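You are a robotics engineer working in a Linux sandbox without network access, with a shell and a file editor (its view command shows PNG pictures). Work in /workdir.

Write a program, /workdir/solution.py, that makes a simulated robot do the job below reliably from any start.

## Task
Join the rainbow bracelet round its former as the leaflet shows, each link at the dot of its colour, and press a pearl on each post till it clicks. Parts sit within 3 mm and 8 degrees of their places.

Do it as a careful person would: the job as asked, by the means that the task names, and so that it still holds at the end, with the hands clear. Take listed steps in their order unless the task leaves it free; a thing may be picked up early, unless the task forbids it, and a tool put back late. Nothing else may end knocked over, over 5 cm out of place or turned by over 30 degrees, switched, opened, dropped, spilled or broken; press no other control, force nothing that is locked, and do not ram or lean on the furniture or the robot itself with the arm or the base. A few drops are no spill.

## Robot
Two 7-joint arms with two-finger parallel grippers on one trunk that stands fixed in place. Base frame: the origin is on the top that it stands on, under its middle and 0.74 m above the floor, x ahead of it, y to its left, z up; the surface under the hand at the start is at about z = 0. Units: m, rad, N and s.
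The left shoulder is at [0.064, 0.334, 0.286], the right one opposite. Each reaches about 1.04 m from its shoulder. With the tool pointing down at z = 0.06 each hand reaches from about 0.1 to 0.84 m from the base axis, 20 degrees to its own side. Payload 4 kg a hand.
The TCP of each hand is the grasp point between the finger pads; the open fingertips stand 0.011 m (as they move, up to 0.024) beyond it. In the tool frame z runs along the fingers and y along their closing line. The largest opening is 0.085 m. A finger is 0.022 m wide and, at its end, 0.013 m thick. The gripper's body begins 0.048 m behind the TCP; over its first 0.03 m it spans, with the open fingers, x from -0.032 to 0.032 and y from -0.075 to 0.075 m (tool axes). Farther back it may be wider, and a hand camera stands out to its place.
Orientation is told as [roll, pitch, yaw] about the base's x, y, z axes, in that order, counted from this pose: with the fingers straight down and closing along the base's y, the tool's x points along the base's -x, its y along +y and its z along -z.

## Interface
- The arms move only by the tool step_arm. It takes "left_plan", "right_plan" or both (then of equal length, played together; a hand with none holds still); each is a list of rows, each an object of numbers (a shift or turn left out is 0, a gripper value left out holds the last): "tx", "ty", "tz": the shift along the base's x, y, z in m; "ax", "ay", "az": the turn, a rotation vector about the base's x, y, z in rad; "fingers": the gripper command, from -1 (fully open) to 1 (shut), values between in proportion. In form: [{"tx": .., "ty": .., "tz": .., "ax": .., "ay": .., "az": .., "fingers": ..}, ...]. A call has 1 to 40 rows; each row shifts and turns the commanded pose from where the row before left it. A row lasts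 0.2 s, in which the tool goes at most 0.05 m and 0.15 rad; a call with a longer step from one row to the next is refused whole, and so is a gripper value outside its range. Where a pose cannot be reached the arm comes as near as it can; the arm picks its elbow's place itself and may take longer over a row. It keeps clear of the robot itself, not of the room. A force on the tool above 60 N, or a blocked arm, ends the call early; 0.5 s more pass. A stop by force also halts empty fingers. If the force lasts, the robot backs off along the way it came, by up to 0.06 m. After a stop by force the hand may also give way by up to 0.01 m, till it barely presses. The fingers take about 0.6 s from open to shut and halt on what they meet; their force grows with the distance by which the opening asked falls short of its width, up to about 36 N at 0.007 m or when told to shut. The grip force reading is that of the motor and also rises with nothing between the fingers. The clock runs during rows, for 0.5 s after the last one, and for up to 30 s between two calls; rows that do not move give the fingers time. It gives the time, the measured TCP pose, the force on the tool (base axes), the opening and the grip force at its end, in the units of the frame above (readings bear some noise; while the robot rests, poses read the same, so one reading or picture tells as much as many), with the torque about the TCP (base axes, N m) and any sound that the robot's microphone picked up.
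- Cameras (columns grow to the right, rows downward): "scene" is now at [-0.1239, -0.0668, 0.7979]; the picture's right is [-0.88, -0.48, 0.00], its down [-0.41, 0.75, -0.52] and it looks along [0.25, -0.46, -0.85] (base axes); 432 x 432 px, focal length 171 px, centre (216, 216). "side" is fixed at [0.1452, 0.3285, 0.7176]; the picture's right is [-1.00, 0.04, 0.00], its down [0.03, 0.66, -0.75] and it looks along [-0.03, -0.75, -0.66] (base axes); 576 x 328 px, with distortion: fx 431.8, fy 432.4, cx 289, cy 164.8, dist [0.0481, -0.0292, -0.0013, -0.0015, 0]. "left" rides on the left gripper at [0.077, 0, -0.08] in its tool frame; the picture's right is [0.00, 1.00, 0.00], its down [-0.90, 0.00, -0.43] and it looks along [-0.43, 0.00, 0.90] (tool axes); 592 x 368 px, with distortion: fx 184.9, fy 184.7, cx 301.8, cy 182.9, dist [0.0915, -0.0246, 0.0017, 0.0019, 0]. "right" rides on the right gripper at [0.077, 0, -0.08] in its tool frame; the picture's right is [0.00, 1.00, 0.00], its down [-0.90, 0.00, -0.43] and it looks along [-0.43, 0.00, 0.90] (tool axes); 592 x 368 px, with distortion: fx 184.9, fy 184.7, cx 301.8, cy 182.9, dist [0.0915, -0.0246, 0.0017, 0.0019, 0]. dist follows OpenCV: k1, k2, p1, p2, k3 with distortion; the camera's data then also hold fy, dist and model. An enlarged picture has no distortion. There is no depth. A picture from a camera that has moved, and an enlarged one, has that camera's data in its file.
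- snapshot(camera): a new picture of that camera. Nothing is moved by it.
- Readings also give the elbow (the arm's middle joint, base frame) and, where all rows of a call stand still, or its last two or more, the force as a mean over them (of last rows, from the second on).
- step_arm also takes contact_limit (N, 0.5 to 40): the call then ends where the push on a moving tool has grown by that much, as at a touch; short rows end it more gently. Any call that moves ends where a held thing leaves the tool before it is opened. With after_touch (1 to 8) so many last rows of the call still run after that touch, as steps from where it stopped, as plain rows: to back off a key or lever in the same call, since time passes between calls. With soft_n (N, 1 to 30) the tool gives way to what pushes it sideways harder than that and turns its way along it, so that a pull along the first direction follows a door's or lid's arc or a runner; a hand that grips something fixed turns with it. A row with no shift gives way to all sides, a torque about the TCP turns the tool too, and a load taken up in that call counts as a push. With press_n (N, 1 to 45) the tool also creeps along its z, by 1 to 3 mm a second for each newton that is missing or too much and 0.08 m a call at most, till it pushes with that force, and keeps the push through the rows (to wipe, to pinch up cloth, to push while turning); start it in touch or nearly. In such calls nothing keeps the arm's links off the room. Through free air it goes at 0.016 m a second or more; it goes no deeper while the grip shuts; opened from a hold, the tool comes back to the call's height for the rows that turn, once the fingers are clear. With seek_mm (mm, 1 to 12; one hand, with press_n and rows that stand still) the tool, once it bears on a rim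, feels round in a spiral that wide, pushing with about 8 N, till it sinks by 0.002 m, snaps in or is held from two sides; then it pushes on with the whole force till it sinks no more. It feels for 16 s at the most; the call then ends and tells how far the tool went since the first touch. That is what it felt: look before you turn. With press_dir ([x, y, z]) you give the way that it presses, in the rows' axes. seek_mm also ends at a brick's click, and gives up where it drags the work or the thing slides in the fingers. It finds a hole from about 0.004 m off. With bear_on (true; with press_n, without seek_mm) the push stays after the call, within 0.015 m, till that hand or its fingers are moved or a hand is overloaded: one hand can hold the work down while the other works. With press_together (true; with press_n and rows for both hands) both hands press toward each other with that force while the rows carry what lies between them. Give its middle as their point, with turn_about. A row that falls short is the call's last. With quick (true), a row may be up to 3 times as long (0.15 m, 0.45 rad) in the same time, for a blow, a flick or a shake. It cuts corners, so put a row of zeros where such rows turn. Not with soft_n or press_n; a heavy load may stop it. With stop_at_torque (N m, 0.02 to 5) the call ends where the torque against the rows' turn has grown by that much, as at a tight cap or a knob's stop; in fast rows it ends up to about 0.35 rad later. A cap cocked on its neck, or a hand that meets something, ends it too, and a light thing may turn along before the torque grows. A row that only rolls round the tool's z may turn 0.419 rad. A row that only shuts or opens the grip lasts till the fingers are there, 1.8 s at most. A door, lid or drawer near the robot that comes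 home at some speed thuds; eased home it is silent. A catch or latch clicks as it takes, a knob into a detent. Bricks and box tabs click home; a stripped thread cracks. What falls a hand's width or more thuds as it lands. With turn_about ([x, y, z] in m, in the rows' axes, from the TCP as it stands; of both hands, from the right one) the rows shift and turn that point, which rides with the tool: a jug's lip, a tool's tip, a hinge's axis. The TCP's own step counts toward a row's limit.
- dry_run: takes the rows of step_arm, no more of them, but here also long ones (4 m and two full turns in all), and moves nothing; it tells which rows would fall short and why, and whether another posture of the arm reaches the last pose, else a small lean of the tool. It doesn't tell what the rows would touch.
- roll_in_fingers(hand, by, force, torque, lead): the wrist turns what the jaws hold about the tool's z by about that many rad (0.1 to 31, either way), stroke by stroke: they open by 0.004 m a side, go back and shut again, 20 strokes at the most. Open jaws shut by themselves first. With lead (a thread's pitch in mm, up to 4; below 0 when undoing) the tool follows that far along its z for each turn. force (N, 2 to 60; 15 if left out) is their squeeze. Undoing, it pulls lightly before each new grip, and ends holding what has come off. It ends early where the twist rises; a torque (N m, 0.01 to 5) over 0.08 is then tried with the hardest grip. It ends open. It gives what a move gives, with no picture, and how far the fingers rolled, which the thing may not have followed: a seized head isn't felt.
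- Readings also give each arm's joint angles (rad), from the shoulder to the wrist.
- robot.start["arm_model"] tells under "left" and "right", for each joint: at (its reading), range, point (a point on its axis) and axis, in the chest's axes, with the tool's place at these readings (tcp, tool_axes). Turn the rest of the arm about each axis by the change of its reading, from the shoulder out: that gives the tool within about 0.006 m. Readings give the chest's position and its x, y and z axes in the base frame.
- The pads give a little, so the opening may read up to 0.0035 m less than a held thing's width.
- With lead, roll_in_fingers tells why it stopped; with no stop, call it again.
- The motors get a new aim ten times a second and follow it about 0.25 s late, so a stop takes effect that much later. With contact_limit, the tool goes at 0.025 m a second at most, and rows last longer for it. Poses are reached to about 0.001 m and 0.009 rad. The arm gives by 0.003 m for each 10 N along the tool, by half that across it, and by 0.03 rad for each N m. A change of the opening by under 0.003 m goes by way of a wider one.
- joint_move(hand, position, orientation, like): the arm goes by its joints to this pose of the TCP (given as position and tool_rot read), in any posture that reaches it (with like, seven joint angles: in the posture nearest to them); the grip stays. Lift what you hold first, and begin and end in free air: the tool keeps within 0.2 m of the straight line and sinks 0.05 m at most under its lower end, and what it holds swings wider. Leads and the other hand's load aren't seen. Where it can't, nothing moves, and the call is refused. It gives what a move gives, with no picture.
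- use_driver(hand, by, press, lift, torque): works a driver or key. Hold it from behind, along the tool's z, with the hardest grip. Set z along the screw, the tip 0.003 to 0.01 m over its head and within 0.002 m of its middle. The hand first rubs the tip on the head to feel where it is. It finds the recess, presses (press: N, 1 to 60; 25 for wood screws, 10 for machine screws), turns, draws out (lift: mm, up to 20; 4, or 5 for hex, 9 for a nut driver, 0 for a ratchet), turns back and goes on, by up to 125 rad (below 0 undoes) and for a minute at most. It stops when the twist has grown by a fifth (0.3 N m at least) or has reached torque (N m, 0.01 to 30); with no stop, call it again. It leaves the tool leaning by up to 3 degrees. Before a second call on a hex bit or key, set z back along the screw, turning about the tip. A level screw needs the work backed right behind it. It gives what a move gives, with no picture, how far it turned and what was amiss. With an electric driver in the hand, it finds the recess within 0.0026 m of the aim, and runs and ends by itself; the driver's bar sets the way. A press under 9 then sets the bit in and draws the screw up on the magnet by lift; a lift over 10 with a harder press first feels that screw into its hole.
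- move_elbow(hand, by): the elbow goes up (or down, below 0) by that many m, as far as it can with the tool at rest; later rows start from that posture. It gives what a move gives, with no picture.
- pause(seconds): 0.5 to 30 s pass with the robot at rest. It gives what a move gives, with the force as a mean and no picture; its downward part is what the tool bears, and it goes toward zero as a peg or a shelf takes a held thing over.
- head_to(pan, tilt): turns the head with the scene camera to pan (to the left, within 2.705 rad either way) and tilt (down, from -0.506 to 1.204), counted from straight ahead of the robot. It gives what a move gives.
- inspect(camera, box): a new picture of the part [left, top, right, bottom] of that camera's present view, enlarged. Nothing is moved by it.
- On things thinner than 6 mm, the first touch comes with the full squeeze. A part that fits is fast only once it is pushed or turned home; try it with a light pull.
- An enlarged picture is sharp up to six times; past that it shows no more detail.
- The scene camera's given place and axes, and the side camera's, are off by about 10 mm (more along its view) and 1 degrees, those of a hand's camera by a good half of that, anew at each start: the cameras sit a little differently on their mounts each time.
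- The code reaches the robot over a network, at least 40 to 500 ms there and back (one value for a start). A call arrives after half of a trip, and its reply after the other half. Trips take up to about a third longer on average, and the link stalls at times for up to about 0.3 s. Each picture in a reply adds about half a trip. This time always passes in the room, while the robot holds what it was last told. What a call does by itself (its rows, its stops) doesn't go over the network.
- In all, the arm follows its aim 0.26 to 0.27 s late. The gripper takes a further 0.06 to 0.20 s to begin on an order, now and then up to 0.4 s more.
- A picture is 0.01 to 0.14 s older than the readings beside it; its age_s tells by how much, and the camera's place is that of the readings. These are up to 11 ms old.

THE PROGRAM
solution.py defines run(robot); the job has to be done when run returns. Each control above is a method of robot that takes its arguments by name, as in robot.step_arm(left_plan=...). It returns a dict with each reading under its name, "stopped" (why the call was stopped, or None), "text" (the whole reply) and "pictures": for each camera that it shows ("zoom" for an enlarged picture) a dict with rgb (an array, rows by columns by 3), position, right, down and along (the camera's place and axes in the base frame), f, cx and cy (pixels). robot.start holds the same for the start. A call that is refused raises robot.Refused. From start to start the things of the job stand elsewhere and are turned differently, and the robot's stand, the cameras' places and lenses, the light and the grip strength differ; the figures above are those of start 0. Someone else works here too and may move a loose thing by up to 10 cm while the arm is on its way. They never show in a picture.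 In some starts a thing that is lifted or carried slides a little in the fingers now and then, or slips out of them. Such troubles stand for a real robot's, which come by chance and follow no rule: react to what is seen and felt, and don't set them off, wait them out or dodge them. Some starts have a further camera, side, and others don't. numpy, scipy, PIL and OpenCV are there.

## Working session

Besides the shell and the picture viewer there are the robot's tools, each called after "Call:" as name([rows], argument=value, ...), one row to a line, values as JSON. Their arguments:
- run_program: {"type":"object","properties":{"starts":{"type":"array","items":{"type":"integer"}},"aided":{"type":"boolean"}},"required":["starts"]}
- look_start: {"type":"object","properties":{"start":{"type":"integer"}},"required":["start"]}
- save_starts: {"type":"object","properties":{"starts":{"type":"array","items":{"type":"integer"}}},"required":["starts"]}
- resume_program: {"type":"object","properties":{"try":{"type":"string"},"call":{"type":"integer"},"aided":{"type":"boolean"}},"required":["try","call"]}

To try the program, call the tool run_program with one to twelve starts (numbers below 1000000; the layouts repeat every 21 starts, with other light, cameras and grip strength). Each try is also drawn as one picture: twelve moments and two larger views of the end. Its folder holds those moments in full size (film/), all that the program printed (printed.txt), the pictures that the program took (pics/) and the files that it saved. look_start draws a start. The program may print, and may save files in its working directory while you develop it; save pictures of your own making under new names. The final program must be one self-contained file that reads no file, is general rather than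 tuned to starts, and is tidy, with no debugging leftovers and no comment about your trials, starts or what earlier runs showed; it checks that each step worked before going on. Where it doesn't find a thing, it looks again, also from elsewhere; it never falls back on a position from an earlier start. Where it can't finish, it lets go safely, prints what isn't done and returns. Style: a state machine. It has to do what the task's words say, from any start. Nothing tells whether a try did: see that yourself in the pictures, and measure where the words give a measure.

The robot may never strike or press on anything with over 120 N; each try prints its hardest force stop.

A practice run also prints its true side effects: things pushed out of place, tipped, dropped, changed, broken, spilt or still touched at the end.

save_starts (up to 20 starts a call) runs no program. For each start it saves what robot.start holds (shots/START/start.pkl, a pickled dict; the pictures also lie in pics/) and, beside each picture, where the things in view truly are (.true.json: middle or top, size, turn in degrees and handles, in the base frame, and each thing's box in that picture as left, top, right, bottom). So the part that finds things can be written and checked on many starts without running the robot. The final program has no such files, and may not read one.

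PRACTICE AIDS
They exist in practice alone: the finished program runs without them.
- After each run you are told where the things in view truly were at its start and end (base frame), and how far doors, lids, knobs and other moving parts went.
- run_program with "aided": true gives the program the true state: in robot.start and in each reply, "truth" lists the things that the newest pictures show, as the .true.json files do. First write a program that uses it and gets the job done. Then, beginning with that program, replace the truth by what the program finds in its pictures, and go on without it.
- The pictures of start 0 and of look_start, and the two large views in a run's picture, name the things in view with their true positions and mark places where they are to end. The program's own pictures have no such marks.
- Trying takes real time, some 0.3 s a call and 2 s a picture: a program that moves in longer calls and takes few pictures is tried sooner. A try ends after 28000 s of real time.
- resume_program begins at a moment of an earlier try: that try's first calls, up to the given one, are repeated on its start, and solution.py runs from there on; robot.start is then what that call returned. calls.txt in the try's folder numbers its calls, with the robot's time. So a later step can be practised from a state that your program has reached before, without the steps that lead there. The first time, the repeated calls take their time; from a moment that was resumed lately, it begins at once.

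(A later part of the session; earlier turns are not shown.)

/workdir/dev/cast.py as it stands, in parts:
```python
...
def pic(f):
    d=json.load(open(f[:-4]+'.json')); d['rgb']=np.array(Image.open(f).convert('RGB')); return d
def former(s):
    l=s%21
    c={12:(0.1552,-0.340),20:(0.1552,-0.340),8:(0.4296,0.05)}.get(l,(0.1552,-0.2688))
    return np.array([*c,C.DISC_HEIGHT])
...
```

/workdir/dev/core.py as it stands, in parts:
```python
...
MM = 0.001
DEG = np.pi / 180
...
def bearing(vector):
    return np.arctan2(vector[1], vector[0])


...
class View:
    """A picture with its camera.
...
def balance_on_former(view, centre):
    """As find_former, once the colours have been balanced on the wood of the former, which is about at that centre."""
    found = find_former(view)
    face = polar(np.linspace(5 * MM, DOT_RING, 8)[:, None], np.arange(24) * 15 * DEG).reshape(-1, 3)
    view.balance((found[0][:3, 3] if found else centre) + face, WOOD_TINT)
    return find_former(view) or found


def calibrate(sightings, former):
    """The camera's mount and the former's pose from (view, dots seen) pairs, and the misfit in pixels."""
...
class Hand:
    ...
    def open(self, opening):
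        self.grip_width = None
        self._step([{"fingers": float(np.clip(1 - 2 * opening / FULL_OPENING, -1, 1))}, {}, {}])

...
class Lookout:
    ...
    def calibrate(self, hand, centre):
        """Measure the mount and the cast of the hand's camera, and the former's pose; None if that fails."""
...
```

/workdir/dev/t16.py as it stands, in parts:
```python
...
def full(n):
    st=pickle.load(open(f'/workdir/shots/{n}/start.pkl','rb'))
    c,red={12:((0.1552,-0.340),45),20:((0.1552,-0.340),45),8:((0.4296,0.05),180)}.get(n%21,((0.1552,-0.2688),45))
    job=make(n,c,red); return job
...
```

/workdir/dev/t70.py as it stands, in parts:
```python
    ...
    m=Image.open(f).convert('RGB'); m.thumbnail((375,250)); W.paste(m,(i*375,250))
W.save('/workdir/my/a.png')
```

Call:
run_program(starts=[812966,51915,315709,23581,451184,313087,722432,932325,349784,999424,761401,909883])

```text
start 812966: the program ran to its end; ended at 543 s after 290 calls; force stops 0; side effects: none; picture: runs/049_start812966/film.png
truly, at the start (base frame, m): bracelet link middle [0.276, -0.33, 0.011], turned 20.0 degrees; bracelet link middle [0.061, -0.095, 0.015], turned 66.0 degrees; bracelet link middle [0.004, -0.123, 0.011], turned -147.0 degrees; bracelet link middle [0.147, -0.387, 0.015], turned 101.0 degrees; bracelet link middle [0.312, -0.481, 0.011], turned 64.0 degrees; pearl cap middle [0.175, -0.036, 0.011], turned -53.0 degrees; pearl cap middle [0.205, -0.076, 0.011], turned -53.0 degrees; pearl cap middle [0.234, -0.116, 0.011], turned -53.0 degrees; pearl cap middle [0.264, -0.156, 0.011], turned -53.0 degrees; pearl cap middle [0.294, -0.196, 0.011], turned -53.0 degrees; pearl cap middle [0.324, -0.237, 0.011], turned -53.0 degrees; rainbow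 bracelet leaflet middle [0.336, 0.038, 0.133], turned -48.0 degrees; masking tape roll middle [0.757, -0.233, 0.012], turned -45.0 degrees; felt pearl pad middle [0.249, -0.136, 0.003], turned -53.0 degrees; sealed paste pot middle [0.813, -0.318, 0.042], turned -45.0 degrees
truly, at the end (base frame, m): bracelet link middle [0.188, -0.278, 0.023], turned -14.0 degrees; bracelet link middle [0.164, -0.301, 0.027], turned -75.0 degrees; bracelet link middle [0.132, -0.293, 0.023], turned -135.0 degrees; bracelet link middle [0.123, -0.26, 0.027], turned 165.0 degrees; bracelet link middle [0.147, -0.236, 0.023], turned 105.0 degrees; pearl cap middle [0.19, -0.259, 0.039], turned -69.0 degrees; pearl cap middle [0.165, -0.234, 0.039], turned -69.0 degrees; pearl cap middle [0.13, -0.243, 0.039], turned -11.0 degrees; pearl cap middle [0.121, -0.278, 0.039], turned 23.0 degrees; pearl cap middle [0.146, -0.304, 0.039], turned -158.0 degrees; pearl cap middle [0.181, -0.294, 0.039], turned -69.0 degrees; starter link middle [0.179, -0.245, 0.027], turned 45.0 degrees; felt pearl pad middle [0.249, -0.136, 0.003], turned -53.0 degrees; rainbow bracelet leaflet middle [0.336, 0.038, 0.133], turned -48.0 degrees
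The bracelet is finished.

start 51915: the program ran to its end; ended at 714 s after 315 calls; force stops 0; side effects: none; picture: runs/049_start51915/film.png
truly, at the start (base frame, m): bracelet link middle [0.212, -0.408, 0.011], turned 15.0 degrees; bracelet link middle [0.119, -0.146, 0.015], turned 66.0 degrees; bracelet link middle [0.043, -0.14, 0.011], turned -118.0 degrees; bracelet link middle [0.306, -0.4, 0.015], turned 73.0 degrees; bracelet link middle [0.251, -0.506, 0.011], turned 85.0 degrees; pearl cap middle [0.14, -0.048, 0.011], turned -49.0 degrees; pearl cap middle [0.173, -0.085, 0.011], turned -49.0 degrees; pearl cap middle [0.206, -0.123, 0.011], turned -49.0 degrees; pearl cap middle [0.239, -0.16, 0.011], turned -49.0 degrees; pearl cap middle [0.272, -0.198, 0.011], turned -49.0 degrees; pearl cap middle [0.305, -0.235, 0.011], turned -49.0 degrees; rainbow bracelet leaflet middle [0.428, -0.115, 0.133], turned -42.0 degrees; masking tape roll middle [0.757, -0.233, 0.012], turned -45.0 degrees; starter link middle [0.179, -0.245, 0.027], turned 45.0 degrees; felt pearl pad middle [0.223, -0.142, 0.003], turned -49.0 degrees
truly, at the end (base frame, m): bracelet link middle [0.188, -0.278, 0.023], turned -15.0 degrees; bracelet link middle [0.164, -0.301, 0.027], turned -75.0 degrees; bracelet link middle [0.132, -0.293, 0.023], turned -135.0 degrees; bracelet link middle [0.123, -0.26, 0.027], turned 165.0 degrees; bracelet link middle [0.147, -0.237, 0.023], turned 104.0 degrees; pearl cap middle [0.191, -0.26, 0.039], turned -4.0 degrees; pearl cap middle [0.165, -0.234, 0.039], turned 57.0 degrees; pearl cap middle [0.13, -0.243, 0.039], turned 56.0 degrees; pearl cap middle [0.146, -0.304, 0.039], turned -4.0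 degrees; pearl cap middle [0.121, -0.278, 0.039], turned -123.0 degrees; pearl cap middle [0.181, -0.295, 0.039], turned -65.0 degrees; starter link middle [0.18, -0.245, 0.027], turned 45.0 degrees; felt pearl pad middle [0.223, -0.142, 0.003], turned -49.0 degrees; rainbow bracelet leaflet middle [0.428, -0.115, 0.133], turned -42.0 degrees
The bracelet is finished.

start 315709: the program ran to its end; ended at 692 s after 329 calls; force stops 0; side effects: none; picture: runs/049_start315709/film.png
truly, at the start (base frame, m): bracelet link middle [0.245, -0.377, 0.011], turned 32.0 degrees; bracelet link middle [0.072, -0.116, 0.015], turned 64.0 degrees; bracelet link middle [0.004, -0.224, 0.011], turned -159.0 degrees; bracelet link middle [0.352, -0.363, 0.015], turned 87.0 degrees; bracelet link middle [0.323, -0.458, 0.011], turned 25.0 degrees; pearl cap middle [0.162, -0.084, 0.011], turned -49.0 degrees; pearl cap middle [0.195, -0.121, 0.011], turned -49.0 degrees; pearl cap middle [0.227, -0.159, 0.011], turned -49.0 degrees; pearl cap middle [0.26, -0.197, 0.011], turned -49.0 degrees; pearl cap middle [0.293, -0.235, 0.011], turned -49.0 degrees; pearl cap middle [0.325, -0.273, 0.011], turned -49.0 degrees; rainbow bracelet leaflet middle [0.445, -0.148, 0.133], turned -48.0 degrees
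truly, at the end (base frame, m): bracelet link middle [0.188, -0.277, 0.023], turned -16.0 degrees; bracelet link middle [0.164, -0.301, 0.027], turned -75.0 degrees; bracelet link middle [0.132, -0.292, 0.023], turned -135.0 degrees; bracelet link middle [0.123, -0.26, 0.027], turned 165.0 degrees; bracelet link middle [0.147, -0.236, 0.023], turned 104.0 degrees; pearl cap middle [0.13, -0.243, 0.039], turned -64.0 degrees; pearl cap middle [0.165, -0.234, 0.039], turned -95.0 degrees; pearl cap middle [0.121, -0.278, 0.039], turned -122.0 degrees; pearl cap middle [0.146, -0.303, 0.039], turned -3.0 degrees; pearl cap middle [0.181, -0.294, 0.039], turned 26.0 degrees; pearl cap middle [0.191, -0.259, 0.039], turned -4.0 degrees; starter link middle [0.179, -0.245, 0.027], turned 46.0 degrees; felt pearl pad middle [0.244, -0.178, 0.003], turned -49.0 degrees; rainbow bracelet leaflet middle [0.445, -0.148, 0.133], turned -48.0 degrees
The bracelet is finished.

start 23581: the program ran to its end; ended at 684 s after 348 calls; force stops 0; side effects: none; picture: runs/049_start23581/film.png
truly, at the start (base frame, m): bracelet link middle [0.158, -0.407, 0.011], turned 42.0 degrees; bracelet link middle [0.043, -0.146, 0.015], turned 22.0 degrees; bracelet link middle [0.03, -0.244, 0.011], turned -110.0 degrees; bracelet link middle [0.254, -0.357, 0.015], turned 64.0 degrees; bracelet link middle [0.231, -0.432, 0.011], turned 43.0 degrees; pearl cap middle [0.128, -0.059, 0.011], turned -46.0 degrees; pearl cap middle [0.162, -0.096, 0.011], turned -46.0 degrees; pearl cap middle [0.197, -0.132, 0.011], turned -46.0 degrees; pearl cap middle [0.231, -0.168, 0.011], turned -46.0 degrees; pearl cap middle [0.266, -0.204, 0.011], turned -46.0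 degrees; pearl cap middle [0.3, -0.24, 0.011], turned -46.0 degrees; rainbow bracelet leaflet middle [0.44, -0.128, 0.133], turned -39.0 degrees
truly, at the end (base frame, m): bracelet link middle [0.188, -0.278, 0.023], turned -15.0 degrees; bracelet link middle [0.164, -0.301, 0.027], turned -75.0 degrees; bracelet link middle [0.132, -0.293, 0.023], turned -135.0 degrees; bracelet link middle [0.123, -0.26, 0.027], turned 165.0 degrees; bracelet link middle [0.147, -0.236, 0.023], turned 104.0 degrees; pearl cap middle [0.19, -0.26, 0.039], turned -2.0 degrees; pearl cap middle [0.165, -0.234, 0.039], turned -62.0 degrees; pearl cap middle [0.13, -0.244, 0.039], turned 59.0 degrees; pearl cap middle [0.121, -0.278, 0.039], turned 28.0 degrees; pearl cap middle [0.146, -0.304, 0.039], turned -32.0 degrees; pearl cap middle [0.181, -0.294, 0.039], turned -62.0 degrees; starter link middle [0.179, -0.245, 0.027], turned 45.0 degrees; felt pearl pad middle [0.214, -0.15, 0.003], turned -46.0 degrees; rainbow bracelet leaflet middle [0.44, -0.128, 0.133], turned -39.0 degrees
pick: the fingers did not close on the green part as planned
The bracelet is finished.

start 451184: the program ran to its end; ended at 672 s after 344 calls; force stops 0; side effects: none; picture: runs/049_start451184/film.png
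truly, at the start (base frame, m): bracelet link middle [0.206, -0.489, 0.011], turned 32.0 degrees; bracelet link middle [0.132, -0.195, 0.015], turned 56.0 degrees; bracelet link middle [-0.005, -0.222, 0.011], turned -115.0 degrees; bracelet link middle [0.304, -0.384, 0.015], turned 95.0 degrees; bracelet link middle [0.424, -0.474, 0.011], turned 45.0 degrees; pearl cap middle [0.204, -0.162, 0.011], turned -43.0 degrees; pearl cap middle [0.241, -0.196, 0.011], turned -43.0 degrees; pearl cap middle [0.277, -0.23, 0.011], turned -43.0 degrees; pearl cap middle [0.313, -0.265, 0.011], turned -43.0 degrees; pearl cap middle [0.35, -0.299, 0.011], turned -43.0 degrees; pearl cap middle [0.386, -0.333, 0.011], turned -43.0 degrees; rainbow bracelet leaflet middle [0.451, -0.151, 0.133], turned -53.0 degrees; felt pearl pad middle [0.295, -0.248, 0.003], turned -43.0 degrees; starter link middle [0.179, -0.316, 0.027], turned 45.0 degrees
truly, at the end (base frame, m): bracelet link middle [0.188, -0.349, 0.023], turned -14.0 degrees; bracelet link middle [0.165, -0.372, 0.027], turned -75.0 degrees; bracelet link middle [0.132, -0.364, 0.023], turned -135.0 degrees; bracelet link middle [0.123, -0.331, 0.027], turned 165.0 degrees; bracelet link middle [0.147, -0.307, 0.023], turned 105.0 degrees; pearl cap middle [0.19, -0.33, 0.039], turned 0.0 degrees; pearl cap middle [0.165, -0.305, 0.039], turned -29.0 degrees; pearl cap middle [0.147, -0.374, 0.039], turned -149.0 degrees; pearl cap middle [0.121, -0.349, 0.039], turned -15.0 degrees; pearl cap middle [0.13, -0.314, 0.039], turned -148.0 degrees; pearl cap middle [0.181, -0.365, 0.039], turned -88.0 degrees; starter link middle [0.18, -0.316, 0.027], turned 44.0 degrees; felt pearl pad middle [0.295, -0.248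, 0.003], turned -43.0 degrees; rainbow bracelet leaflet middle [0.451, -0.151, 0.133], turned -53.0 degrees
The bracelet is finished.

start 313087: the program ran to its end; ended at 647 s after 356 calls; force stops 0; side effects: none; picture: runs/049_start313087/film.png
truly, at the start (base frame, m): bracelet link middle [0.158, -0.407, 0.011], turned 42.0 degrees; bracelet link middle [0.043, -0.146, 0.015], turned 22.0 degrees; bracelet link middle [0.03, -0.244, 0.011], turned -110.0 degrees; bracelet link middle [0.254, -0.357, 0.015], turned 64.0 degrees; bracelet link middle [0.231, -0.432, 0.011], turned 43.0 degrees; pearl cap middle [0.128, -0.059, 0.011], turned -46.0 degrees; pearl cap middle [0.162, -0.096, 0.011], turned -46.0 degrees; pearl cap middle [0.197, -0.132, 0.011], turned -46.0 degrees; pearl cap middle [0.231, -0.168, 0.011], turned -46.0 degrees; pearl cap middle [0.266, -0.204, 0.011], turned -46.0 degrees; pearl cap middle [0.3, -0.24, 0.011], turned -46.0 degrees; rainbow bracelet leaflet middle [0.44, -0.128, 0.133], turned -39.0 degrees; felt pearl pad middle [0.214, -0.15, 0.003], turned -46.0 degrees; starter link middle [0.179, -0.245, 0.027], turned 45.0 degrees
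truly, at the end (base frame, m): bracelet link middle [0.188, -0.278, 0.023], turned -15.0 degrees; bracelet link middle [0.164, -0.301, 0.027], turned -75.0 degrees; bracelet link middle [0.132, -0.293, 0.023], turned -136.0 degrees; bracelet link middle [0.124, -0.26, 0.027], turned 165.0 degrees; bracelet link middle [0.147, -0.236, 0.023], turned 104.0 degrees; pearl cap middle [0.19, -0.26, 0.039], turned -33.0 degrees; pearl cap middle [0.165, -0.234, 0.039], turned -32.0 degrees; pearl cap middle [0.13, -0.243, 0.039], turned 61.0 degrees; pearl cap middle [0.121, -0.278, 0.039], turned 28.0 degrees; pearl cap middle [0.146, -0.304, 0.039], turned -32.0 degrees; pearl cap middle [0.181, -0.295, 0.039], turned -65.0 degrees; starter link middle [0.18, -0.245, 0.027], turned 44.0 degrees; felt pearl pad middle [0.214, -0.15, 0.003], turned -46.0 degrees; rainbow bracelet leaflet middle [0.44, -0.128, 0.133], turned -39.0 degrees
The bracelet is finished.

start 722432: the program ran to its end; ended at 814 s after 407 calls; force stops 0; side effects: none; picture: runs/049_start722432/film.png
truly, at the start (base frame, m): bracelet link middle [0.164, -0.396, 0.011], turned 2.0 degrees; bracelet link middle [0.041, -0.146, 0.015], turned 64.0 degrees; bracelet link middle [0.017, -0.207, 0.011], turned -132.0 degrees; bracelet link middle [0.243, -0.34, 0.015], turned 72.0 degrees; bracelet link middle [0.372, -0.472, 0.011], turned 85.0 degrees; pearl cap middle [0.126, -0.108, 0.011], turned -39.0 degrees; pearl cap middle [0.165, -0.14, 0.011], turned -39.0 degrees; pearl cap middle [0.204, -0.171, 0.011], turned -39.0 degrees; pearl cap middle [0.243, -0.202, 0.011], turned -39.0 degrees; pearl cap middle [0.282, -0.233, 0.011], turned -39.0 degrees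; pearl cap middle [0.321, -0.265, 0.011], turned -39.0 degrees; rainbow bracelet leaflet middle [0.276, 0.032, 0.133], turned -39.0 degrees
truly, at the end (base frame, m): bracelet link middle [0.188, -0.278, 0.023], turned -15.0 degrees; bracelet link middle [0.164, -0.302, 0.027], turned -75.0 degrees; bracelet link middle [0.132, -0.293, 0.023], turned -136.0 degrees; bracelet link middle [0.123, -0.26, 0.027], turned 166.0 degrees; bracelet link middle [0.147, -0.236, 0.023], turned 105.0 degrees; pearl cap middle [0.165, -0.234, 0.039], turned -24.0 degrees; pearl cap middle [0.13, -0.243, 0.039], turned 6.0 degrees; pearl cap middle [0.121, -0.278, 0.039], turned 10.0 degrees; pearl cap middle [0.146, -0.304, 0.039], turned -24.0 degrees; pearl cap middle [0.181, -0.295, 0.039], turned -24.0 degrees; pearl cap middle [0.191, -0.26, 0.039], turned -53.0 degrees; starter link middle [0.18, -0.245, 0.027], turned 45.0 degrees; felt pearl pad middle [0.223, -0.187, 0.003], turned -39.0 degrees; rainbow bracelet leaflet middle [0.276, 0.032, 0.133], turned -39.0 degrees
set_down: the part has slipped from its grip
The bracelet is finished.

start 932325: the program ran to its end; ended at 672 s after 360 calls; force stops 0; side effects: none; picture: runs/049_start932325/film.png
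truly, at the start (base frame, m): bracelet link middle [0.187, -0.393, 0.011], turned 22.0 degrees; bracelet link middle [0.054, -0.179, 0.015], turned 35.0 degrees; bracelet link middle [0.005, -0.203, 0.011], turned -92.0 degrees; bracelet link middle [0.265, -0.343, 0.015], turned 59.0 degrees; bracelet link middle [0.395, -0.443, 0.011], turned 49.0 degrees; pearl cap middle [0.157, -0.111, 0.011], turned -45.0 degrees; pearl cap middle [0.192, -0.147, 0.011], turned -45.0 degrees; pearl cap middle [0.227, -0.182, 0.011], turned -45.0 degrees; pearl cap middle [0.262, -0.218, 0.011], turned -45.0 degrees; pearl cap middle [0.297, -0.253, 0.011], turned -45.0 degrees; pearl cap middle [0.332, -0.289, 0.011], turned -45.0 degrees; rainbow bracelet leaflet middle [0.443, -0.106, 0.133], turned -55.0 degrees; masking tape roll middle [0.757, -0.233, 0.012], turned -45.0 degrees; felt pearl pad middle [0.245, -0.2, 0.003], turned -45.0 degrees; sealed paste pot middle [0.813, -0.318, 0.042], turned -45.0 degrees
truly, at the end (base frame, m): bracelet link middle [0.188, -0.277, 0.023], turned -16.0 degrees; bracelet link middle [0.164, -0.301, 0.027], turned -75.0 degrees; bracelet link middle [0.132, -0.292, 0.023], turned -135.0 degrees; bracelet link middle [0.123, -0.26, 0.027], turned 165.0 degrees; bracelet link middle [0.147, -0.236, 0.023], turned 104.0 degrees; pearl cap middle [0.165, -0.234, 0.039], turned -60.0 degrees; pearl cap middle [0.13, -0.243, 0.039], turned -90.0 degrees; pearl cap middle [0.121, -0.278, 0.039], turned 30.0 degrees; pearl cap middle [0.146, -0.304, 0.039], turned -2.0 degrees; pearl cap middle [0.181, -0.294, 0.039], turned 30.0 degrees; pearl cap middle [0.191, -0.259, 0.039], turned 0.0 degrees; starter link middle [0.18, -0.245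, 0.027], turned 46.0 degrees; felt pearl pad middle [0.245, -0.2, 0.003], turned -45.0 degrees; rainbow bracelet leaflet middle [0.443, -0.106, 0.133], turned -55.0 degrees
The bracelet is finished.

start 349784: the program ran to its end; ended at 11476 s after 5235 calls; force stops 0; side effects: none; picture: runs/049_start349784/film.png
truly, at the start (base frame, m): bracelet link middle [0.457, 0.209, 0.011], turned 178.0 degrees; bracelet link middle [0.315, -0.125, 0.015], turned -179.0 degrees; bracelet link middle [0.401, -0.165, 0.011], turned 24.0 degrees; bracelet link middle [0.406, 0.191, 0.015], turned -137.0 degrees; bracelet link middle [0.423, 0.285, 0.011], turned -145.0 degrees; pearl cap middle [0.317, -0.039, 0.011], turned 91.0 degrees; pearl cap middle [0.316, 0.011, 0.011], turned 91.0 degrees; pearl cap middle [0.315, 0.061, 0.011], turned 91.0 degrees; pearl cap middle [0.314, 0.111, 0.011], turned 91.0 degrees; pearl cap middle [0.313, 0.161, 0.011], turned 91.0 degrees; pearl cap middle [0.312, 0.211, 0.011], turned 91.0 degrees; rainbow bracelet leaflet middle [0.169, -0.023, 0.133], turned 89.0 degrees; starter link middle [0.396, 0.05, 0.027], turned -180.0 degrees; felt pearl pad middle [0.315, 0.086, 0.003], turned 91.0 degrees
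truly, at the end (base frame, m): bracelet link middle [0.616, -0.041, 0.01], turned 19.0 degrees; bracelet link middle [0.605, -0.069, 0.014], turned -62.0 degrees; bracelet link middle [0.571, -0.072, 0.011], turned -108.0 degrees; bracelet link middle [0.519, 0.107, 0.008], turned -50.0 degrees; bracelet link middle [0.558, -0.046, 0.011], turned 120.0 degrees; pearl cap middle [0.493, -0.108, 0.006], turned 56.0 degrees; pearl cap middle [0.575, -0.039, 0.028], turned -80.0 degrees; pearl cap middle [0.608, -0.025, 0.028], turned 26.0 degrees; pearl cap middle [0.62, -0.059, 0.026], turned -30.0 degrees; pearl cap middle [0.589, -0.076, 0.028], turned -91.0 degrees; pearl cap middle [0.463, 0.013, 0.018], turned 6.0 degrees; rainbow bracelet leaflet middle [0.169, -0.023, 0.133], turned 89.0 degrees; felt pearl pad middle [0.315, 0.086, 0.003], turned 91.0 degrees; sealed paste pot middle [0.0, 0.55, 0.042], turned 90.0 degrees; starter link middle [0.591, -0.03, 0.015], turned 113.0 degrees; masking tape roll middle [-0.02, 0.45, 0.012], turned 90.0 degrees
the red part isn't in its seat
the orange part isn't in its seat
the yellow part isn't in its seat
the green part isn't in its seat
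the blue part isn't in its seat
the red part isn't in its seat
the green part isn't in its seat
the blue part isn't in its seat
the blue part isn't in its seat
the blue part isn't in its seat
the pearl part isn't in its seat
the red part isn't in its seat
the orange part isn't in its seat
the yellow part isn't in its seat
the green part isn't in its seat
the blue part isn't in its seat
the purple part isn't in its seat
the pearl part isn't in its seat
the pearl part isn't in its seat
the pearl part isn't in its seat
the pearl part isn't in its seat
the pearl part isn't in its seat
Not done: red link, blue link, yellow link, orange link, green link, purple link, pearl 1, pearl 2, pearl 3, pearl 6, pearl 4, pearl 5

start 999424: the program ran to its end; ended at 613 s after 319 calls; force stops 0; side effects: none; picture: runs/049_start999424/film.png
truly, at the start (base frame, m): bracelet link middle [0.177, -0.437, 0.011], turned 47.0 degrees; bracelet link middle [0.054, -0.183, 0.015], turned 34.0 degrees; bracelet link middle [0.031, -0.106, 0.011], turned -102.0 degrees; bracelet link middle [0.314, -0.344, 0.015], turned 103.0 degrees; bracelet link middle [0.383, -0.454, 0.011], turned 76.0 degrees; pearl cap middle [0.082, -0.064, 0.011], turned -37.0 degrees; pearl cap middle [0.122, -0.094, 0.011], turned -37.0 degrees; pearl cap middle [0.162, -0.124, 0.011], turned -37.0 degrees; pearl cap middle [0.202, -0.154, 0.011], turned -37.0 degrees; pearl cap middle [0.242, -0.184, 0.011], turned -37.0 degrees; pearl cap middle [0.282, -0.214, 0.011], turned -37.0 degrees; rainbow bracelet leaflet middle [0.406, -0.028, 0.133], turned -48.0 degrees
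truly, at the end (base frame, m): bracelet link middle [0.188, -0.278, 0.023], turned -15.0 degrees; bracelet link middle [0.164, -0.301, 0.027], turned -75.0 degrees; bracelet link middle [0.132, -0.293, 0.023], turned -135.0 degrees; bracelet link middle [0.123, -0.26, 0.027], turned 166.0 degrees; bracelet link middle [0.147, -0.236, 0.023], turned 104.0 degrees; pearl cap middle [0.19, -0.26, 0.039], turned 38.0 degrees; pearl cap middle [0.165, -0.234, 0.039], turned -23.0 degrees; pearl cap middle [0.13, -0.243, 0.039], turned 8.0 degrees; pearl cap middle [0.121, -0.278, 0.039], turned 11.0 degrees; pearl cap middle [0.146, -0.304, 0.039], turned -22.0 degrees; pearl cap middle [0.181, -0.294, 0.039], turned -53.0 degrees; starter link middle [0.179, -0.245, 0.027], turned 45.0 degrees; felt pearl pad middle [0.182, -0.139, 0.003], turned -37.0 degrees; rainbow bracelet leaflet middle [0.406, -0.028, 0.133], turned -48.0 degrees
The bracelet is finished.

start 761401: the program ran to its end; ended at 712 s after 350 calls; force stops 0; side effects: none; picture: runs/049_start761401/film.png
truly, at the start (base frame, m): bracelet link middle [0.186, -0.41, 0.011], turned 17.0 degrees; bracelet link middle [0.1, -0.077, 0.015], turned 50.0 degrees; bracelet link middle [0.038, -0.086, 0.011], turned -148.0 degrees; bracelet link middle [0.237, -0.349, 0.015], turned 85.0 degrees; bracelet link middle [0.273, -0.482, 0.011], turned 57.0 degrees; pearl cap middle [0.201, -0.157, 0.011], turned -49.0 degrees; pearl cap middle [0.233, -0.195, 0.011], turned -49.0 degrees; pearl cap middle [0.266, -0.232, 0.011], turned -49.0 degrees; pearl cap middle [0.299, -0.27, 0.011], turned -49.0 degrees; pearl cap middle [0.331, -0.308, 0.011], turned -49.0 degrees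; pearl cap middle [0.364, -0.346, 0.011], turned -49.0 degrees; rainbow bracelet leaflet middle [0.328, 0.002, 0.133], turned -51.0 degrees; masking tape roll middle [0.757, -0.233, 0.012], turned -45.0 degrees
truly, at the end (base frame, m): bracelet link middle [0.188, -0.278, 0.023], turned -16.0 degrees; bracelet link middle [0.164, -0.301, 0.027], turned -75.0 degrees; bracelet link middle [0.132, -0.293, 0.023], turned -135.0 degrees; bracelet link middle [0.123, -0.26, 0.027], turned 166.0 degrees; bracelet link middle [0.147, -0.237, 0.023], turned 104.0 degrees; pearl cap middle [0.13, -0.243, 0.039], turned 26.0 degrees; pearl cap middle [0.121, -0.278, 0.039], turned 27.0 degrees; pearl cap middle [0.146, -0.304, 0.039], turned -154.0 degrees; pearl cap middle [0.181, -0.294, 0.039], turned -64.0 degrees; pearl cap middle [0.165, -0.234, 0.039], turned -91.0 degrees; pearl cap middle [0.191, -0.259, 0.039], turned -62.0 degrees; starter link middle [0.18, -0.245, 0.027], turned 46.0 degrees; felt pearl pad middle [0.282, -0.251, 0.003], turned -49.0 degrees; rainbow bracelet leaflet middle [0.328, 0.002, 0.133], turned -51.0 degrees
The bracelet is finished.

start 909883: the program ran to its end; ended at 633 s after 321 calls; force stops 0; side effects: none; picture: runs/049_start909883/film.png
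truly, at the start (base frame, m): bracelet link middle [0.245, -0.377, 0.011], turned 32.0 degrees; bracelet link middle [0.072, -0.116, 0.015], turned 64.0 degrees; bracelet link middle [0.004, -0.224, 0.011], turned -159.0 degrees; bracelet link middle [0.352, -0.363, 0.015], turned 87.0 degrees; bracelet link middle [0.323, -0.458, 0.011], turned 25.0 degrees; pearl cap middle [0.162, -0.084, 0.011], turned -49.0 degrees; pearl cap middle [0.195, -0.121, 0.011], turned -49.0 degrees; pearl cap middle [0.227, -0.159, 0.011], turned -49.0 degrees; pearl cap middle [0.26, -0.197, 0.011], turned -49.0 degrees; pearl cap middle [0.293, -0.235, 0.011], turned -49.0 degrees; pearl cap middle [0.325, -0.273, 0.011], turned -49.0 degrees; rainbow bracelet leaflet middle [0.445, -0.148, 0.133], turned -48.0 degrees
truly, at the end (base frame, m): bracelet link middle [0.188, -0.277, 0.023], turned -15.0 degrees; bracelet link middle [0.165, -0.301, 0.027], turned -75.0 degrees; bracelet link middle [0.132, -0.292, 0.023], turned -134.0 degrees; bracelet link middle [0.123, -0.26, 0.027], turned 165.0 degrees; bracelet link middle [0.147, -0.236, 0.023], turned 105.0 degrees; pearl cap middle [0.191, -0.26, 0.039], turned -125.0 degrees; pearl cap middle [0.165, -0.234, 0.039], turned -95.0 degrees; pearl cap middle [0.121, -0.278, 0.039], turned -124.0 degrees; pearl cap middle [0.147, -0.303, 0.039], turned -5.0 degrees; pearl cap middle [0.131, -0.243, 0.039], turned 87.0 degrees; pearl cap middle [0.181, -0.294, 0.039], turned 25.0 degrees; starter link middle [0.18, -0.245, 0.027], turned 45.0 degrees; felt pearl pad middle [0.244, -0.178, 0.003], turned -49.0 degrees; rainbow bracelet leaflet middle [0.445, -0.148, 0.133], turned -48.0 degrees
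The bracelet is finished.
```

```bash
cd /workdir; ls runs/049_start349784/pics | wc -l; ls runs/049_start349784/pics | sort -n | head -130 | grep png | tr '\n' ' '; ls runs/049_start349784/film; head -c 600 runs/049_start349784/printed.txt
```

```text
4228
000_left.png 000_right.png 000_scene.png 000_side.png 003_scene.png 010_scene.png 013_zoom.png 014_right.png 019_zoom.png 024_zoom.png 029_zoom.png 035_zoom.png 036_right.png 041_right.png 042_zoom.png 043_zoom.png 044_zoom.png 045_zoom.png 046_zoom.png 048_zoom.png 049_zoom.png 050_zoom.png 051_zoom.png 052_zoom.png 053_zoom.png 059_right.png 060_zoom.png 061_zoom.png 062_zoom.png 069_zoom.png 078_zoom.png 084_zoom.png 091_zoom.png 101_zoom.png 107_zoom.png 113_zoom.png 121_zoom.png 122_zoom.png 127_zoom.png 128_zoom.png 133_zoom.png 134_zoom.png 138_zoom.png 139_zoom.png 144_zoom.png 145_zoom.png 151_zoom.png 157_zoom.png 165_zoom.png 166_zoom.png 172_zoom.png 177_zoom.png 185_zoom.png 186_zoom.png 191_zoom.png 192_zoom.png 196_zoom.png 197_zoom.png 202_zoom.png 203_zoom.png 207_zoom.png 208_zoom.png 213_zoom.png 214_zoom.png 218_zoom.png 00_0s.png
01_156s.png
02_611s.png
03_1185s.png
04_2230s.png
05_3050s.png
06_3751s.png
07_5121s.png
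08_6975s.png
09_8574s.png
10_10004s.png
11_11476s.png
the red part isn't in its seat
the orange part isn't in its seat
the yellow part isn't in its seat
the green part isn't in its seat
the blue part isn't in its seat
the red part isn't in its seat
the green part isn't in its seat
the blue part isn't in its seat
the blue part isn't in its seat
the blue part isn't in its seat
the pearl part isn't in its seat
the red part isn't in its seat
the orange part isn't in its seat
the yellow part isn't in its seat
the green part isn't in its seat
the blue part isn't in its seat
the purple part isn't in its seat
the pearl part isn't in its seat
the pearl pa
```

View /workdir/runs/049_start349784/film.png

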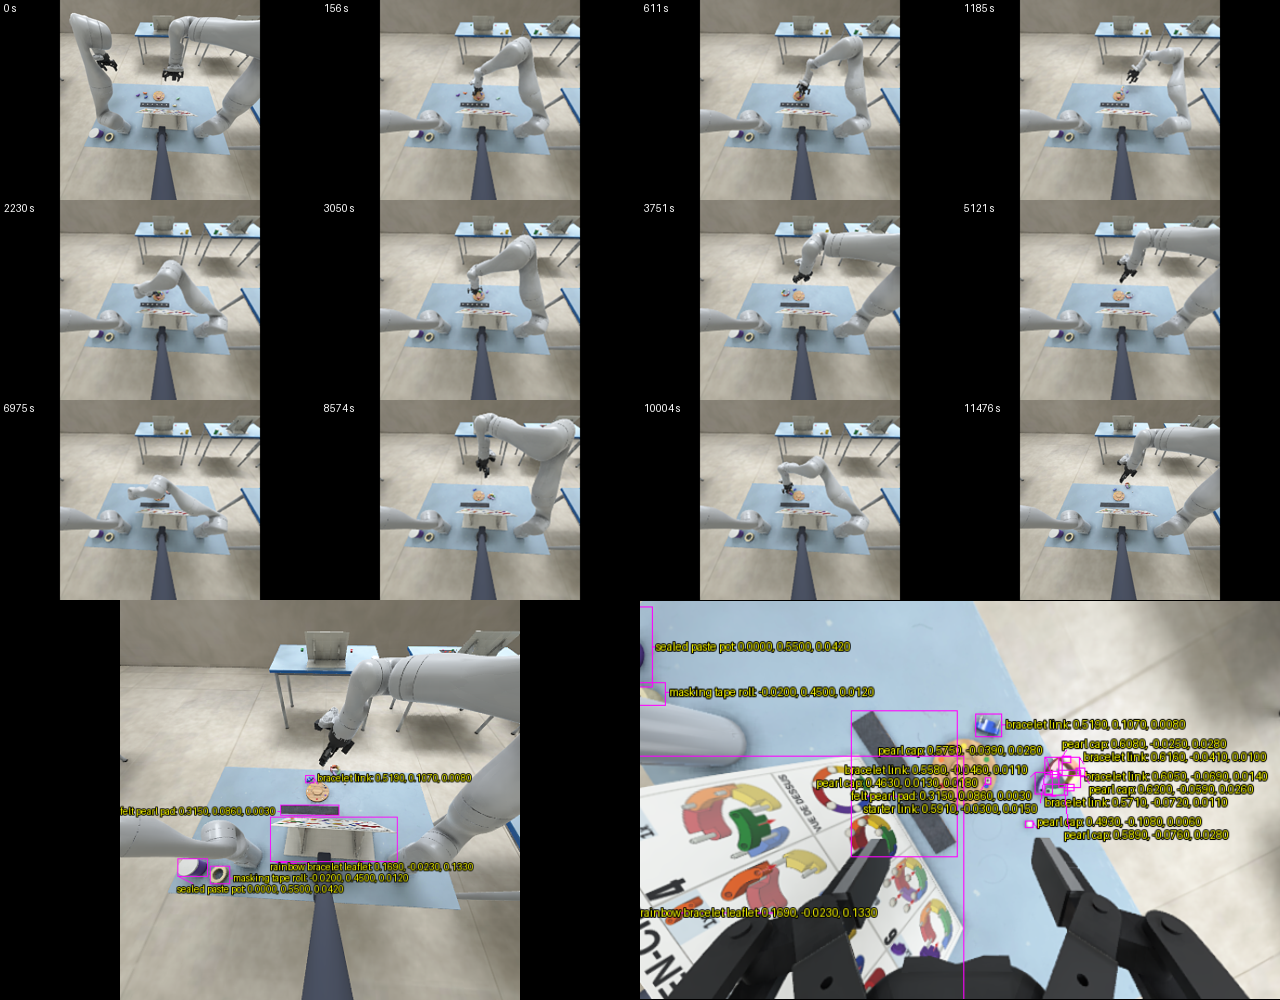

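```bash
cd /workdir; cat > dev/sheet.py <<'E'
import sys,glob,cv2,numpy as np
d=sys.argv[1]; T=[]
for k in sys.argv[2:]:
    f=glob.glob(f'/workdir/runs/{d}/pics/{int(k):03d}_*.png')[0]
    im=cv2.imread(f); h,w=im.shape[:2]; s=min(h,w); im=im[(h-s)//2:(h+s)//2,(w-s)//2:(w+s)//2]
    im=cv2.resize(im,(280,280),interpolation=cv2.INTER_AREA); cv2.putText(im,k,(4,22),0,.7,(0,0,0),4); cv2.putText(im,k,(4,22),0,.7,(255,255,255),2); T.append(im)
while len(T)%5: T.append(T[0]*0)
cv2.imwrite('/workdir/my/a.png',np.vstack([np.hstack(T[i:i+5]) for i in range(0,len(T),5)]))
E
python3 dev/sheet.py 049_start349784 13 19 24 29 35 69 78 84 91 101 107 113 121 122 127 128 133 134 138 139; cat dev/cast.py; sed -n '/^def calibrate/,/^# ----/p' dev/src/20_vision.py
```

```text
import sys,glob,os,json,re,pickle; sys.path.insert(0,'/workdir/dev')
import numpy as np, core as C
from PIL import Image
def pic(f):
    d=json.load(open(f[:-4]+'.json')); d['rgb']=np.array(Image.open(f).convert('RGB')); return d
def former(s):
    l=s%21
    c={12:(0.1552,-0.340),20:(0.1552,-0.340),8:(0.4296,0.05)}.get(l,(0.1552,-0.2688))
    return np.array([*c,C.DISC_HEIGHT])
def runs():
    seen={}
    for d in sorted(glob.glob('/workdir/runs/0*_start*')):
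        n,s=map(int,re.findall(r'\d+',os.path.basename(d)))
        if n>=20 and len(glob.glob(d+'/pics/*.png'))>12: seen[s]=d
    return seen
def overview(d,cam):
    fs=sorted(glob.glob(d+f'/pics/*_{cam}.png'),key=lambda f:int(os.path.basename(f).split('_')[0]))
    return [f for f in fs if not os.path.basename(f).startswith('000')]
if __name__=='__main__':
    out=[]
    for s,d in runs().items():
        for cam in('left','right','scene'):
            fs=overview(d,cam)
            if not fs: continue
            v=C.View(pic(fs[0])); c=former(s)
            p=v.project(c+C.polar(np.linspace(.005,.045,9)[:,None],np.arange(36)*10*C.DEG).reshape(-1,3))
            q=v.project(c*[1,1,0]+C.polar(np.linspace(.08,.16,9)[:,None],np.arange(36)*10*C.DEG).reshape(-1,3))
            if not v.contains(p).all(): continue
            w=np.median(C.View.sample(v.rgb.astype(np.float32),p),0); t=np.median(C.View.sample(v.rgb.astype(np.float32),q[v.contains(q)]),0)
            out.append((s,cam,w,t,fs[0]))
    pickle.dump(out,open('/workdir/dev/cast.pkl','wb'))
    import colorsys
    for cam in('left','right','scene'):
        W=np.array([o[2] for o in out if o[1]==cam]);T=np.array([o[3] for o in out if o[1]==cam]);S=np.array([o[0] for o in out if o[1]==cam])
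        lw=np.log(W[:,[0,2]]/W[:,[1]]);lt=np.log(T[:,[0,2]]/T[:,[1]])
        H=np.array([colorsys.rgb_to_hsv(*w) for w in W])
        pc=lambda x:np.percentile(x,[0,5,50,95,100],axis=0).T.round(2).tolist()
        print(cam,len(W));print(' wood logRG,BG',pc(lw));print(' table',pc(lt));print(' wood-table',pc(lw-lt));print(' hue',pc(H[:,0]*360),'sat',pc(H[:,1]),'val',pc(H[:,2]))
        print(' reddest',S[np.argsort(H[:,0])[:5]],(np.sort(H[:,0])[:5]*360).round(1),'yellowest',S[np.argsort(H[:,0])[-3:]],'palest',S[np.argsort(H[:,1])[:3]])
def calibrate(sightings, former):
    """The camera's mount and the former's pose from (view, dots seen) pairs, and the misfit in pixels."""
    def unpack(x):
        for view, _ in sightings:
            view.remount(x[:6])
        return pose(x[6:9], rotation([0, 0, x[9]]))

    def prior(x):
        return 0.3 * np.r_[x[:3] / (6 * MM), x[3:6] / (0.7 * DEG)]

    def centre_misfit(x):
        places = dot_places(unpack(x))
        errors = [view.project(places[k]) - pixel for view, dots in sightings for k, pixel in dots.items()]
        return np.concatenate(errors + [prior(x)])

    def rim_misfit(x, targets):
        points = apply(unpack(x), rims)
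        return np.concatenate([((view.project(points) - pixels) * normals).sum(1) * weights
                               for (view, _), (pixels, normals, weights) in zip(sightings, targets)] + [prior(x)])

    angles = np.arange(24) * 15 * DEG
    rims = (dot_places(np.eye(4))[:, None] + polar(DOT_RADIUS, angles)).reshape(-1, 3)
    tangents = np.tile(polar(1.0, angles + 90 * DEG), (6, 1))
    x = np.r_[np.zeros(6), former[:2, 3], DISC_HEIGHT + 0.3 * MM, bearing(former[:3, 0])]
    # Views from above hardly tell the former's height from the camera's; but the former stands on the table.
    leeway = np.r_[np.full(8, np.inf), 0.4 * MM, np.inf]
    solve = functools.partial(least_squares, bounds=(x - leeway, x + leeway), x_scale=0.01)
    x = solve(centre_misfit, x, loss="soft_l1", f_scale=0.5).x
    for spread in (2.0, 1.2):
        former, targets = unpack(x), []
        for view, dots in sightings:
            pixels, normals, offsets, weights, _ = match_edges(
                view, apply(former, rims), tangents @ former[:3, :3].T, spread)
            targets.append((pixels + normals * offsets[:, None], normals,
                            (weights > 0.4) & np.repeat([k in dots for k in range(6)], 24)))
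        solution = solve(rim_misfit, x, args=(targets,), loss="cauchy", f_scale=0.4)
        x = solution.x
    return x[:6], unpack(x), np.median(np.abs(solution.fun[solution.fun != 0]))
```

View /workdir/my/a.png

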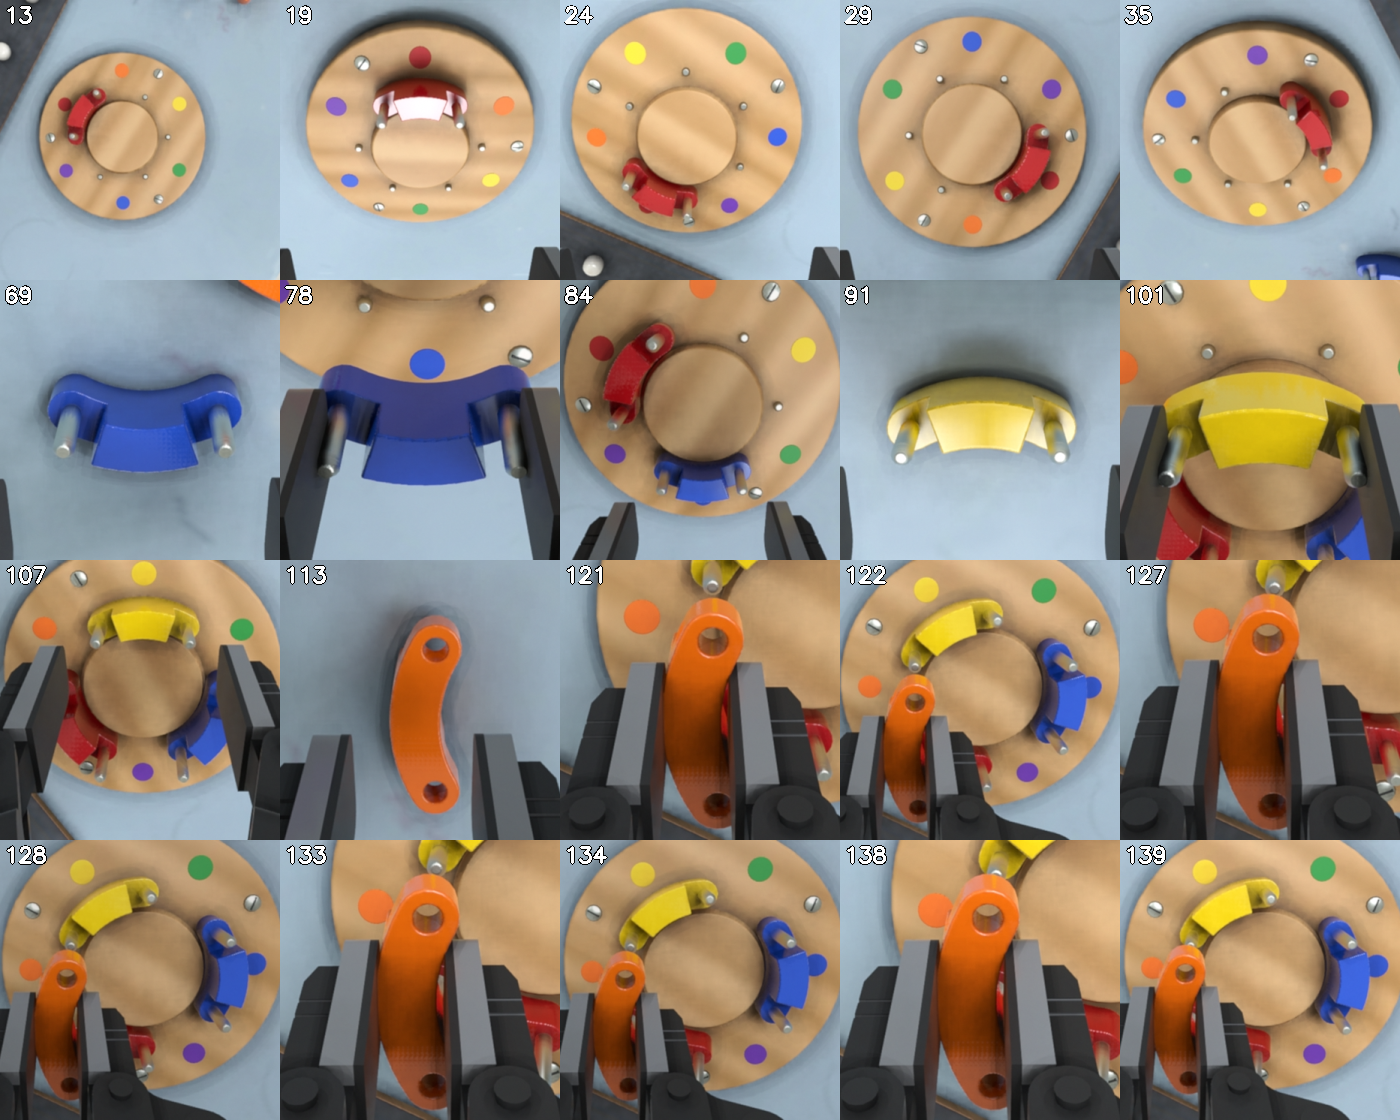

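```bash
cd /workdir/dev; cat > t76.py <<'E'
import cast,sys,glob
from core import *
import core
np.set_printoptions(precision=2,suppress=True,linewidth=170)
d='/workdir/runs/049_start349784/pics/'
c=cast.former(349784).copy(); S=[]
for k in (13,19,24,29,35):
    v=View(cast.pic(d+f'{k:03d}_zoom.png'),np.zeros(6),np.zeros(2))
    f=balance_on_former(v,c); print(k,v.cast,f and (f[0][:3,3]*1e3,sorted(f[1])),v.told[:3,3]*1e3,v.told[:3,2])
    if f: former=f[0]; S.append((v,f[1]))
m,F,mis=calibrate(S,former); print('mount',m*1e3,'former',F[:3,3]*1e3,bearing(F[:3,0])/DEG,mis)
src=open('core.py').read().replace('np.full(8, np.inf), 0.4 * MM','np.full(8, np.inf), 40 * MM'); ns={}; exec(src,ns)
m2,F2,mis2=ns['calibrate'](S,former); print('free: mount',m2*1e3,'former',F2[:3,3]*1e3,mis2)
import pickle; pickle.dump((m,F,m2,F2),open('t76.pkl','wb'))
E
python3 t76.py; cd ..; sed -n 118,260p runs/049_start349784/calls.txt | awk '{printf "%s:%s:%s ",$1,$2,substr($4,1,4)}'; echo; ls runs/049_start349784/pics | grep png | sort -n | sed -n 66,150p | tr '\n' ' '
```

```text
13 [-0.07  0.12] (array([425.37,  46.25,  12.3 ]), [0, 1, 2, 3, 4, 5]) [446.6  38.9 412.5] [ 0.05 -0.08 -1.  ]
19 [-0.09  0.19] (array([430.15,  45.47,  12.3 ]), [0, 2, 3, 4, 5]) [321.6  46.4 171.9] [ 0.65  0.   -0.76]
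24 [-0.06  0.1 ] (array([427.76,  51.43,  12.3 ]), [1, 2, 3, 4, 5]) [480.3  74.5 192.4] [-0.37 -0.22 -0.9 ]
29 [-0.07  0.13] (array([432.59,  51.39,  12.3 ]), [1, 2, 3, 4, 5]) [423.9  57.3 202.2] [-0.05  0.09 -1.  ]
35 [-0.07  0.13] (array([434.8 ,  48.04,  12.3 ]), [0, 1, 2, 3, 4, 5]) [ 324.1 -137.1  347.7] [ 0.32  0.56 -0.76]
mount [ 2.76  0.57 -5.39  1.66  6.33  2.26] former [429.28  49.98  12.87] -179.81318981589243 0.2992640050394223
free: mount [ 2.76  0.57 -5.39  1.66  6.33  2.26] former [429.28  49.98  12.87] 0.29926402450462375
118:219.2:insp 119:224.6:step 120:226.4:step 121:228.9:step 122:230.2:paus 123:230.5:insp 124:232.6:step 125:234.4:join 126:238.3:join 127:239.6:paus 128:239.8:insp 129:243.4:step 130:245.1:step 131:247.4:step 132:249.4:join 133:252.2:join 134:253.4:paus 135:253.7:insp 136:255.5:insp 137:261.2:step 138:262.8:step 139:265.4:step 140:266.7:paus 141:266.9:insp 142:269.4:step 143:273.3:join 144:277.0:join 145:278.3:paus 146:278.6:insp 147:282.0:step 148:283.6:step 149:286.0:step 150:288.4:join 151:291.2:join 152:292.5:paus 153:292.8:insp 154:294.7:insp 155:298.9:step 156:301.1:step 157:302.4:paus 158:302.6:insp 159:303.2:insp 160:307.4:step 161:309.6:step 162:310.9:paus 163:311.1:insp 164:312.9:insp 165:317.0:step 166:319.2:step 167:320.5:paus 168:320.7:insp 169:322.6:insp 170:326.6:step 171:328.8:step 172:330.1:paus 173:330.3:insp 174:332.1:insp 175:336.2:step 176:338.4:step 177:339.7:paus 178:339.9:insp 179:341.7:insp 180:345.8:step 181:348.0:step 182:349.3:paus 183:349.5:insp 184:351.2:insp 185:355.4:step 186:357.6:step 187:358.8:paus 188:359.1:insp 189:360.9:insp 190:365.3:step 191:367.5:step 192:369.4:join 193:371.1:join 194:375.8:step 195:377.6:step 196:378.8:paus 197:381.4:step 198:383.1:step 199:386.1:join 200:387.4:paus 201:387.6:insp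 202:393.1:join 203:394.4:paus 204:394.7:insp 205:396.8:step 206:399.4:join 207:400.6:paus 208:400.8:snap 209:401.2:insp 210:402.5:insp 211:403.9:insp 212:404.3:insp 213:404.7:insp 214:405.1:insp 215:405.6:insp 216:406.0:insp 217:410.4:join 218:414.4:join 219:415.7:paus 220:415.9:snap 221:416.3:insp 222:422.0:join 223:423.2:paus 224:423.5:snap 225:423.9:insp 226:425.1:insp 227:427.4:join 228:429.1:join 229:430.4:paus 230:430.6:insp 231:435.8:join 232:440.3:join 233:444.7:join 234:449.3:join 235:450.6:paus 236:450.9:insp 237:454.1:join 238:455.4:paus 239:455.6:insp 240:471.3:step 241:475.2:join 242:479.0:join 243:480.4:paus 244:480.6:insp 245:484.1:step 246:485.9:step 247:488.2:step 248:489.5:join 249:490.8:paus 250:491.1:insp 251:496.7:step 252:498.9:step 253:500.1:paus 254:500.4:insp 255:506.6:step 256:508.9:step 257:510.2:paus 258:510.4:insp 259:517.4:step 260:519.0:step 
219_zoom.png 224_zoom.png 225_zoom.png 238_zoom.png 241_zoom.png 246_right.png 247_zoom.png 248_zoom.png 249_zoom.png 250_zoom.png 251_zoom.png 252_zoom.png 253_zoom.png 254_zoom.png 258_right.png 259_zoom.png 263_right.png 264_zoom.png 265_zoom.png 269_zoom.png 276_zoom.png 279_zoom.png 285_zoom.png 291_zoom.png 296_zoom.png 300_zoom.png 305_zoom.png 311_zoom.png 318_zoom.png 319_zoom.png 324_zoom.png 325_zoom.png 329_zoom.png 330_zoom.png 334_zoom.png 335_zoom.png 340_zoom.png 341_zoom.png 345_zoom.png 346_zoom.png 350_zoom.png 351_zoom.png 356_zoom.png 357_zoom.png 368_zoom.png 372_zoom.png 376_right.png 377_zoom.png 378_zoom.png 379_zoom.png 380_zoom.png 381_zoom.png 382_zoom.png 383_zoom.png 384_zoom.png 385_zoom.png 386_zoom.png 387_zoom.png 388_zoom.png 391_right.png 392_zoom.png 393_zoom.png 394_zoom.png 400_right.png 401_zoom.png 402_zoom.png 403_zoom.png 404_zoom.png 405_zoom.png 408_zoom.png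 411_zoom.png 418_zoom.png 421_zoom.png 424_zoom.png 431_zoom.png 434_zoom.png 440_zoom.png 444_zoom.png 447_zoom.png 450_zoom.png 456_zoom.png 462_zoom.png 468_zoom.png 472_zoom.png 476_zoom.png 
```

```bash
cd /workdir; python3 dev/sheet.py 049_start349784 $(ls runs/049_start349784/pics | grep png | sort -n | sed -n 45,110p | grep zoom | cut -d_ -f1 | awk 'NR%3==1' | head -20 | sed 's/^0*//')
```

```text
(no output)
```

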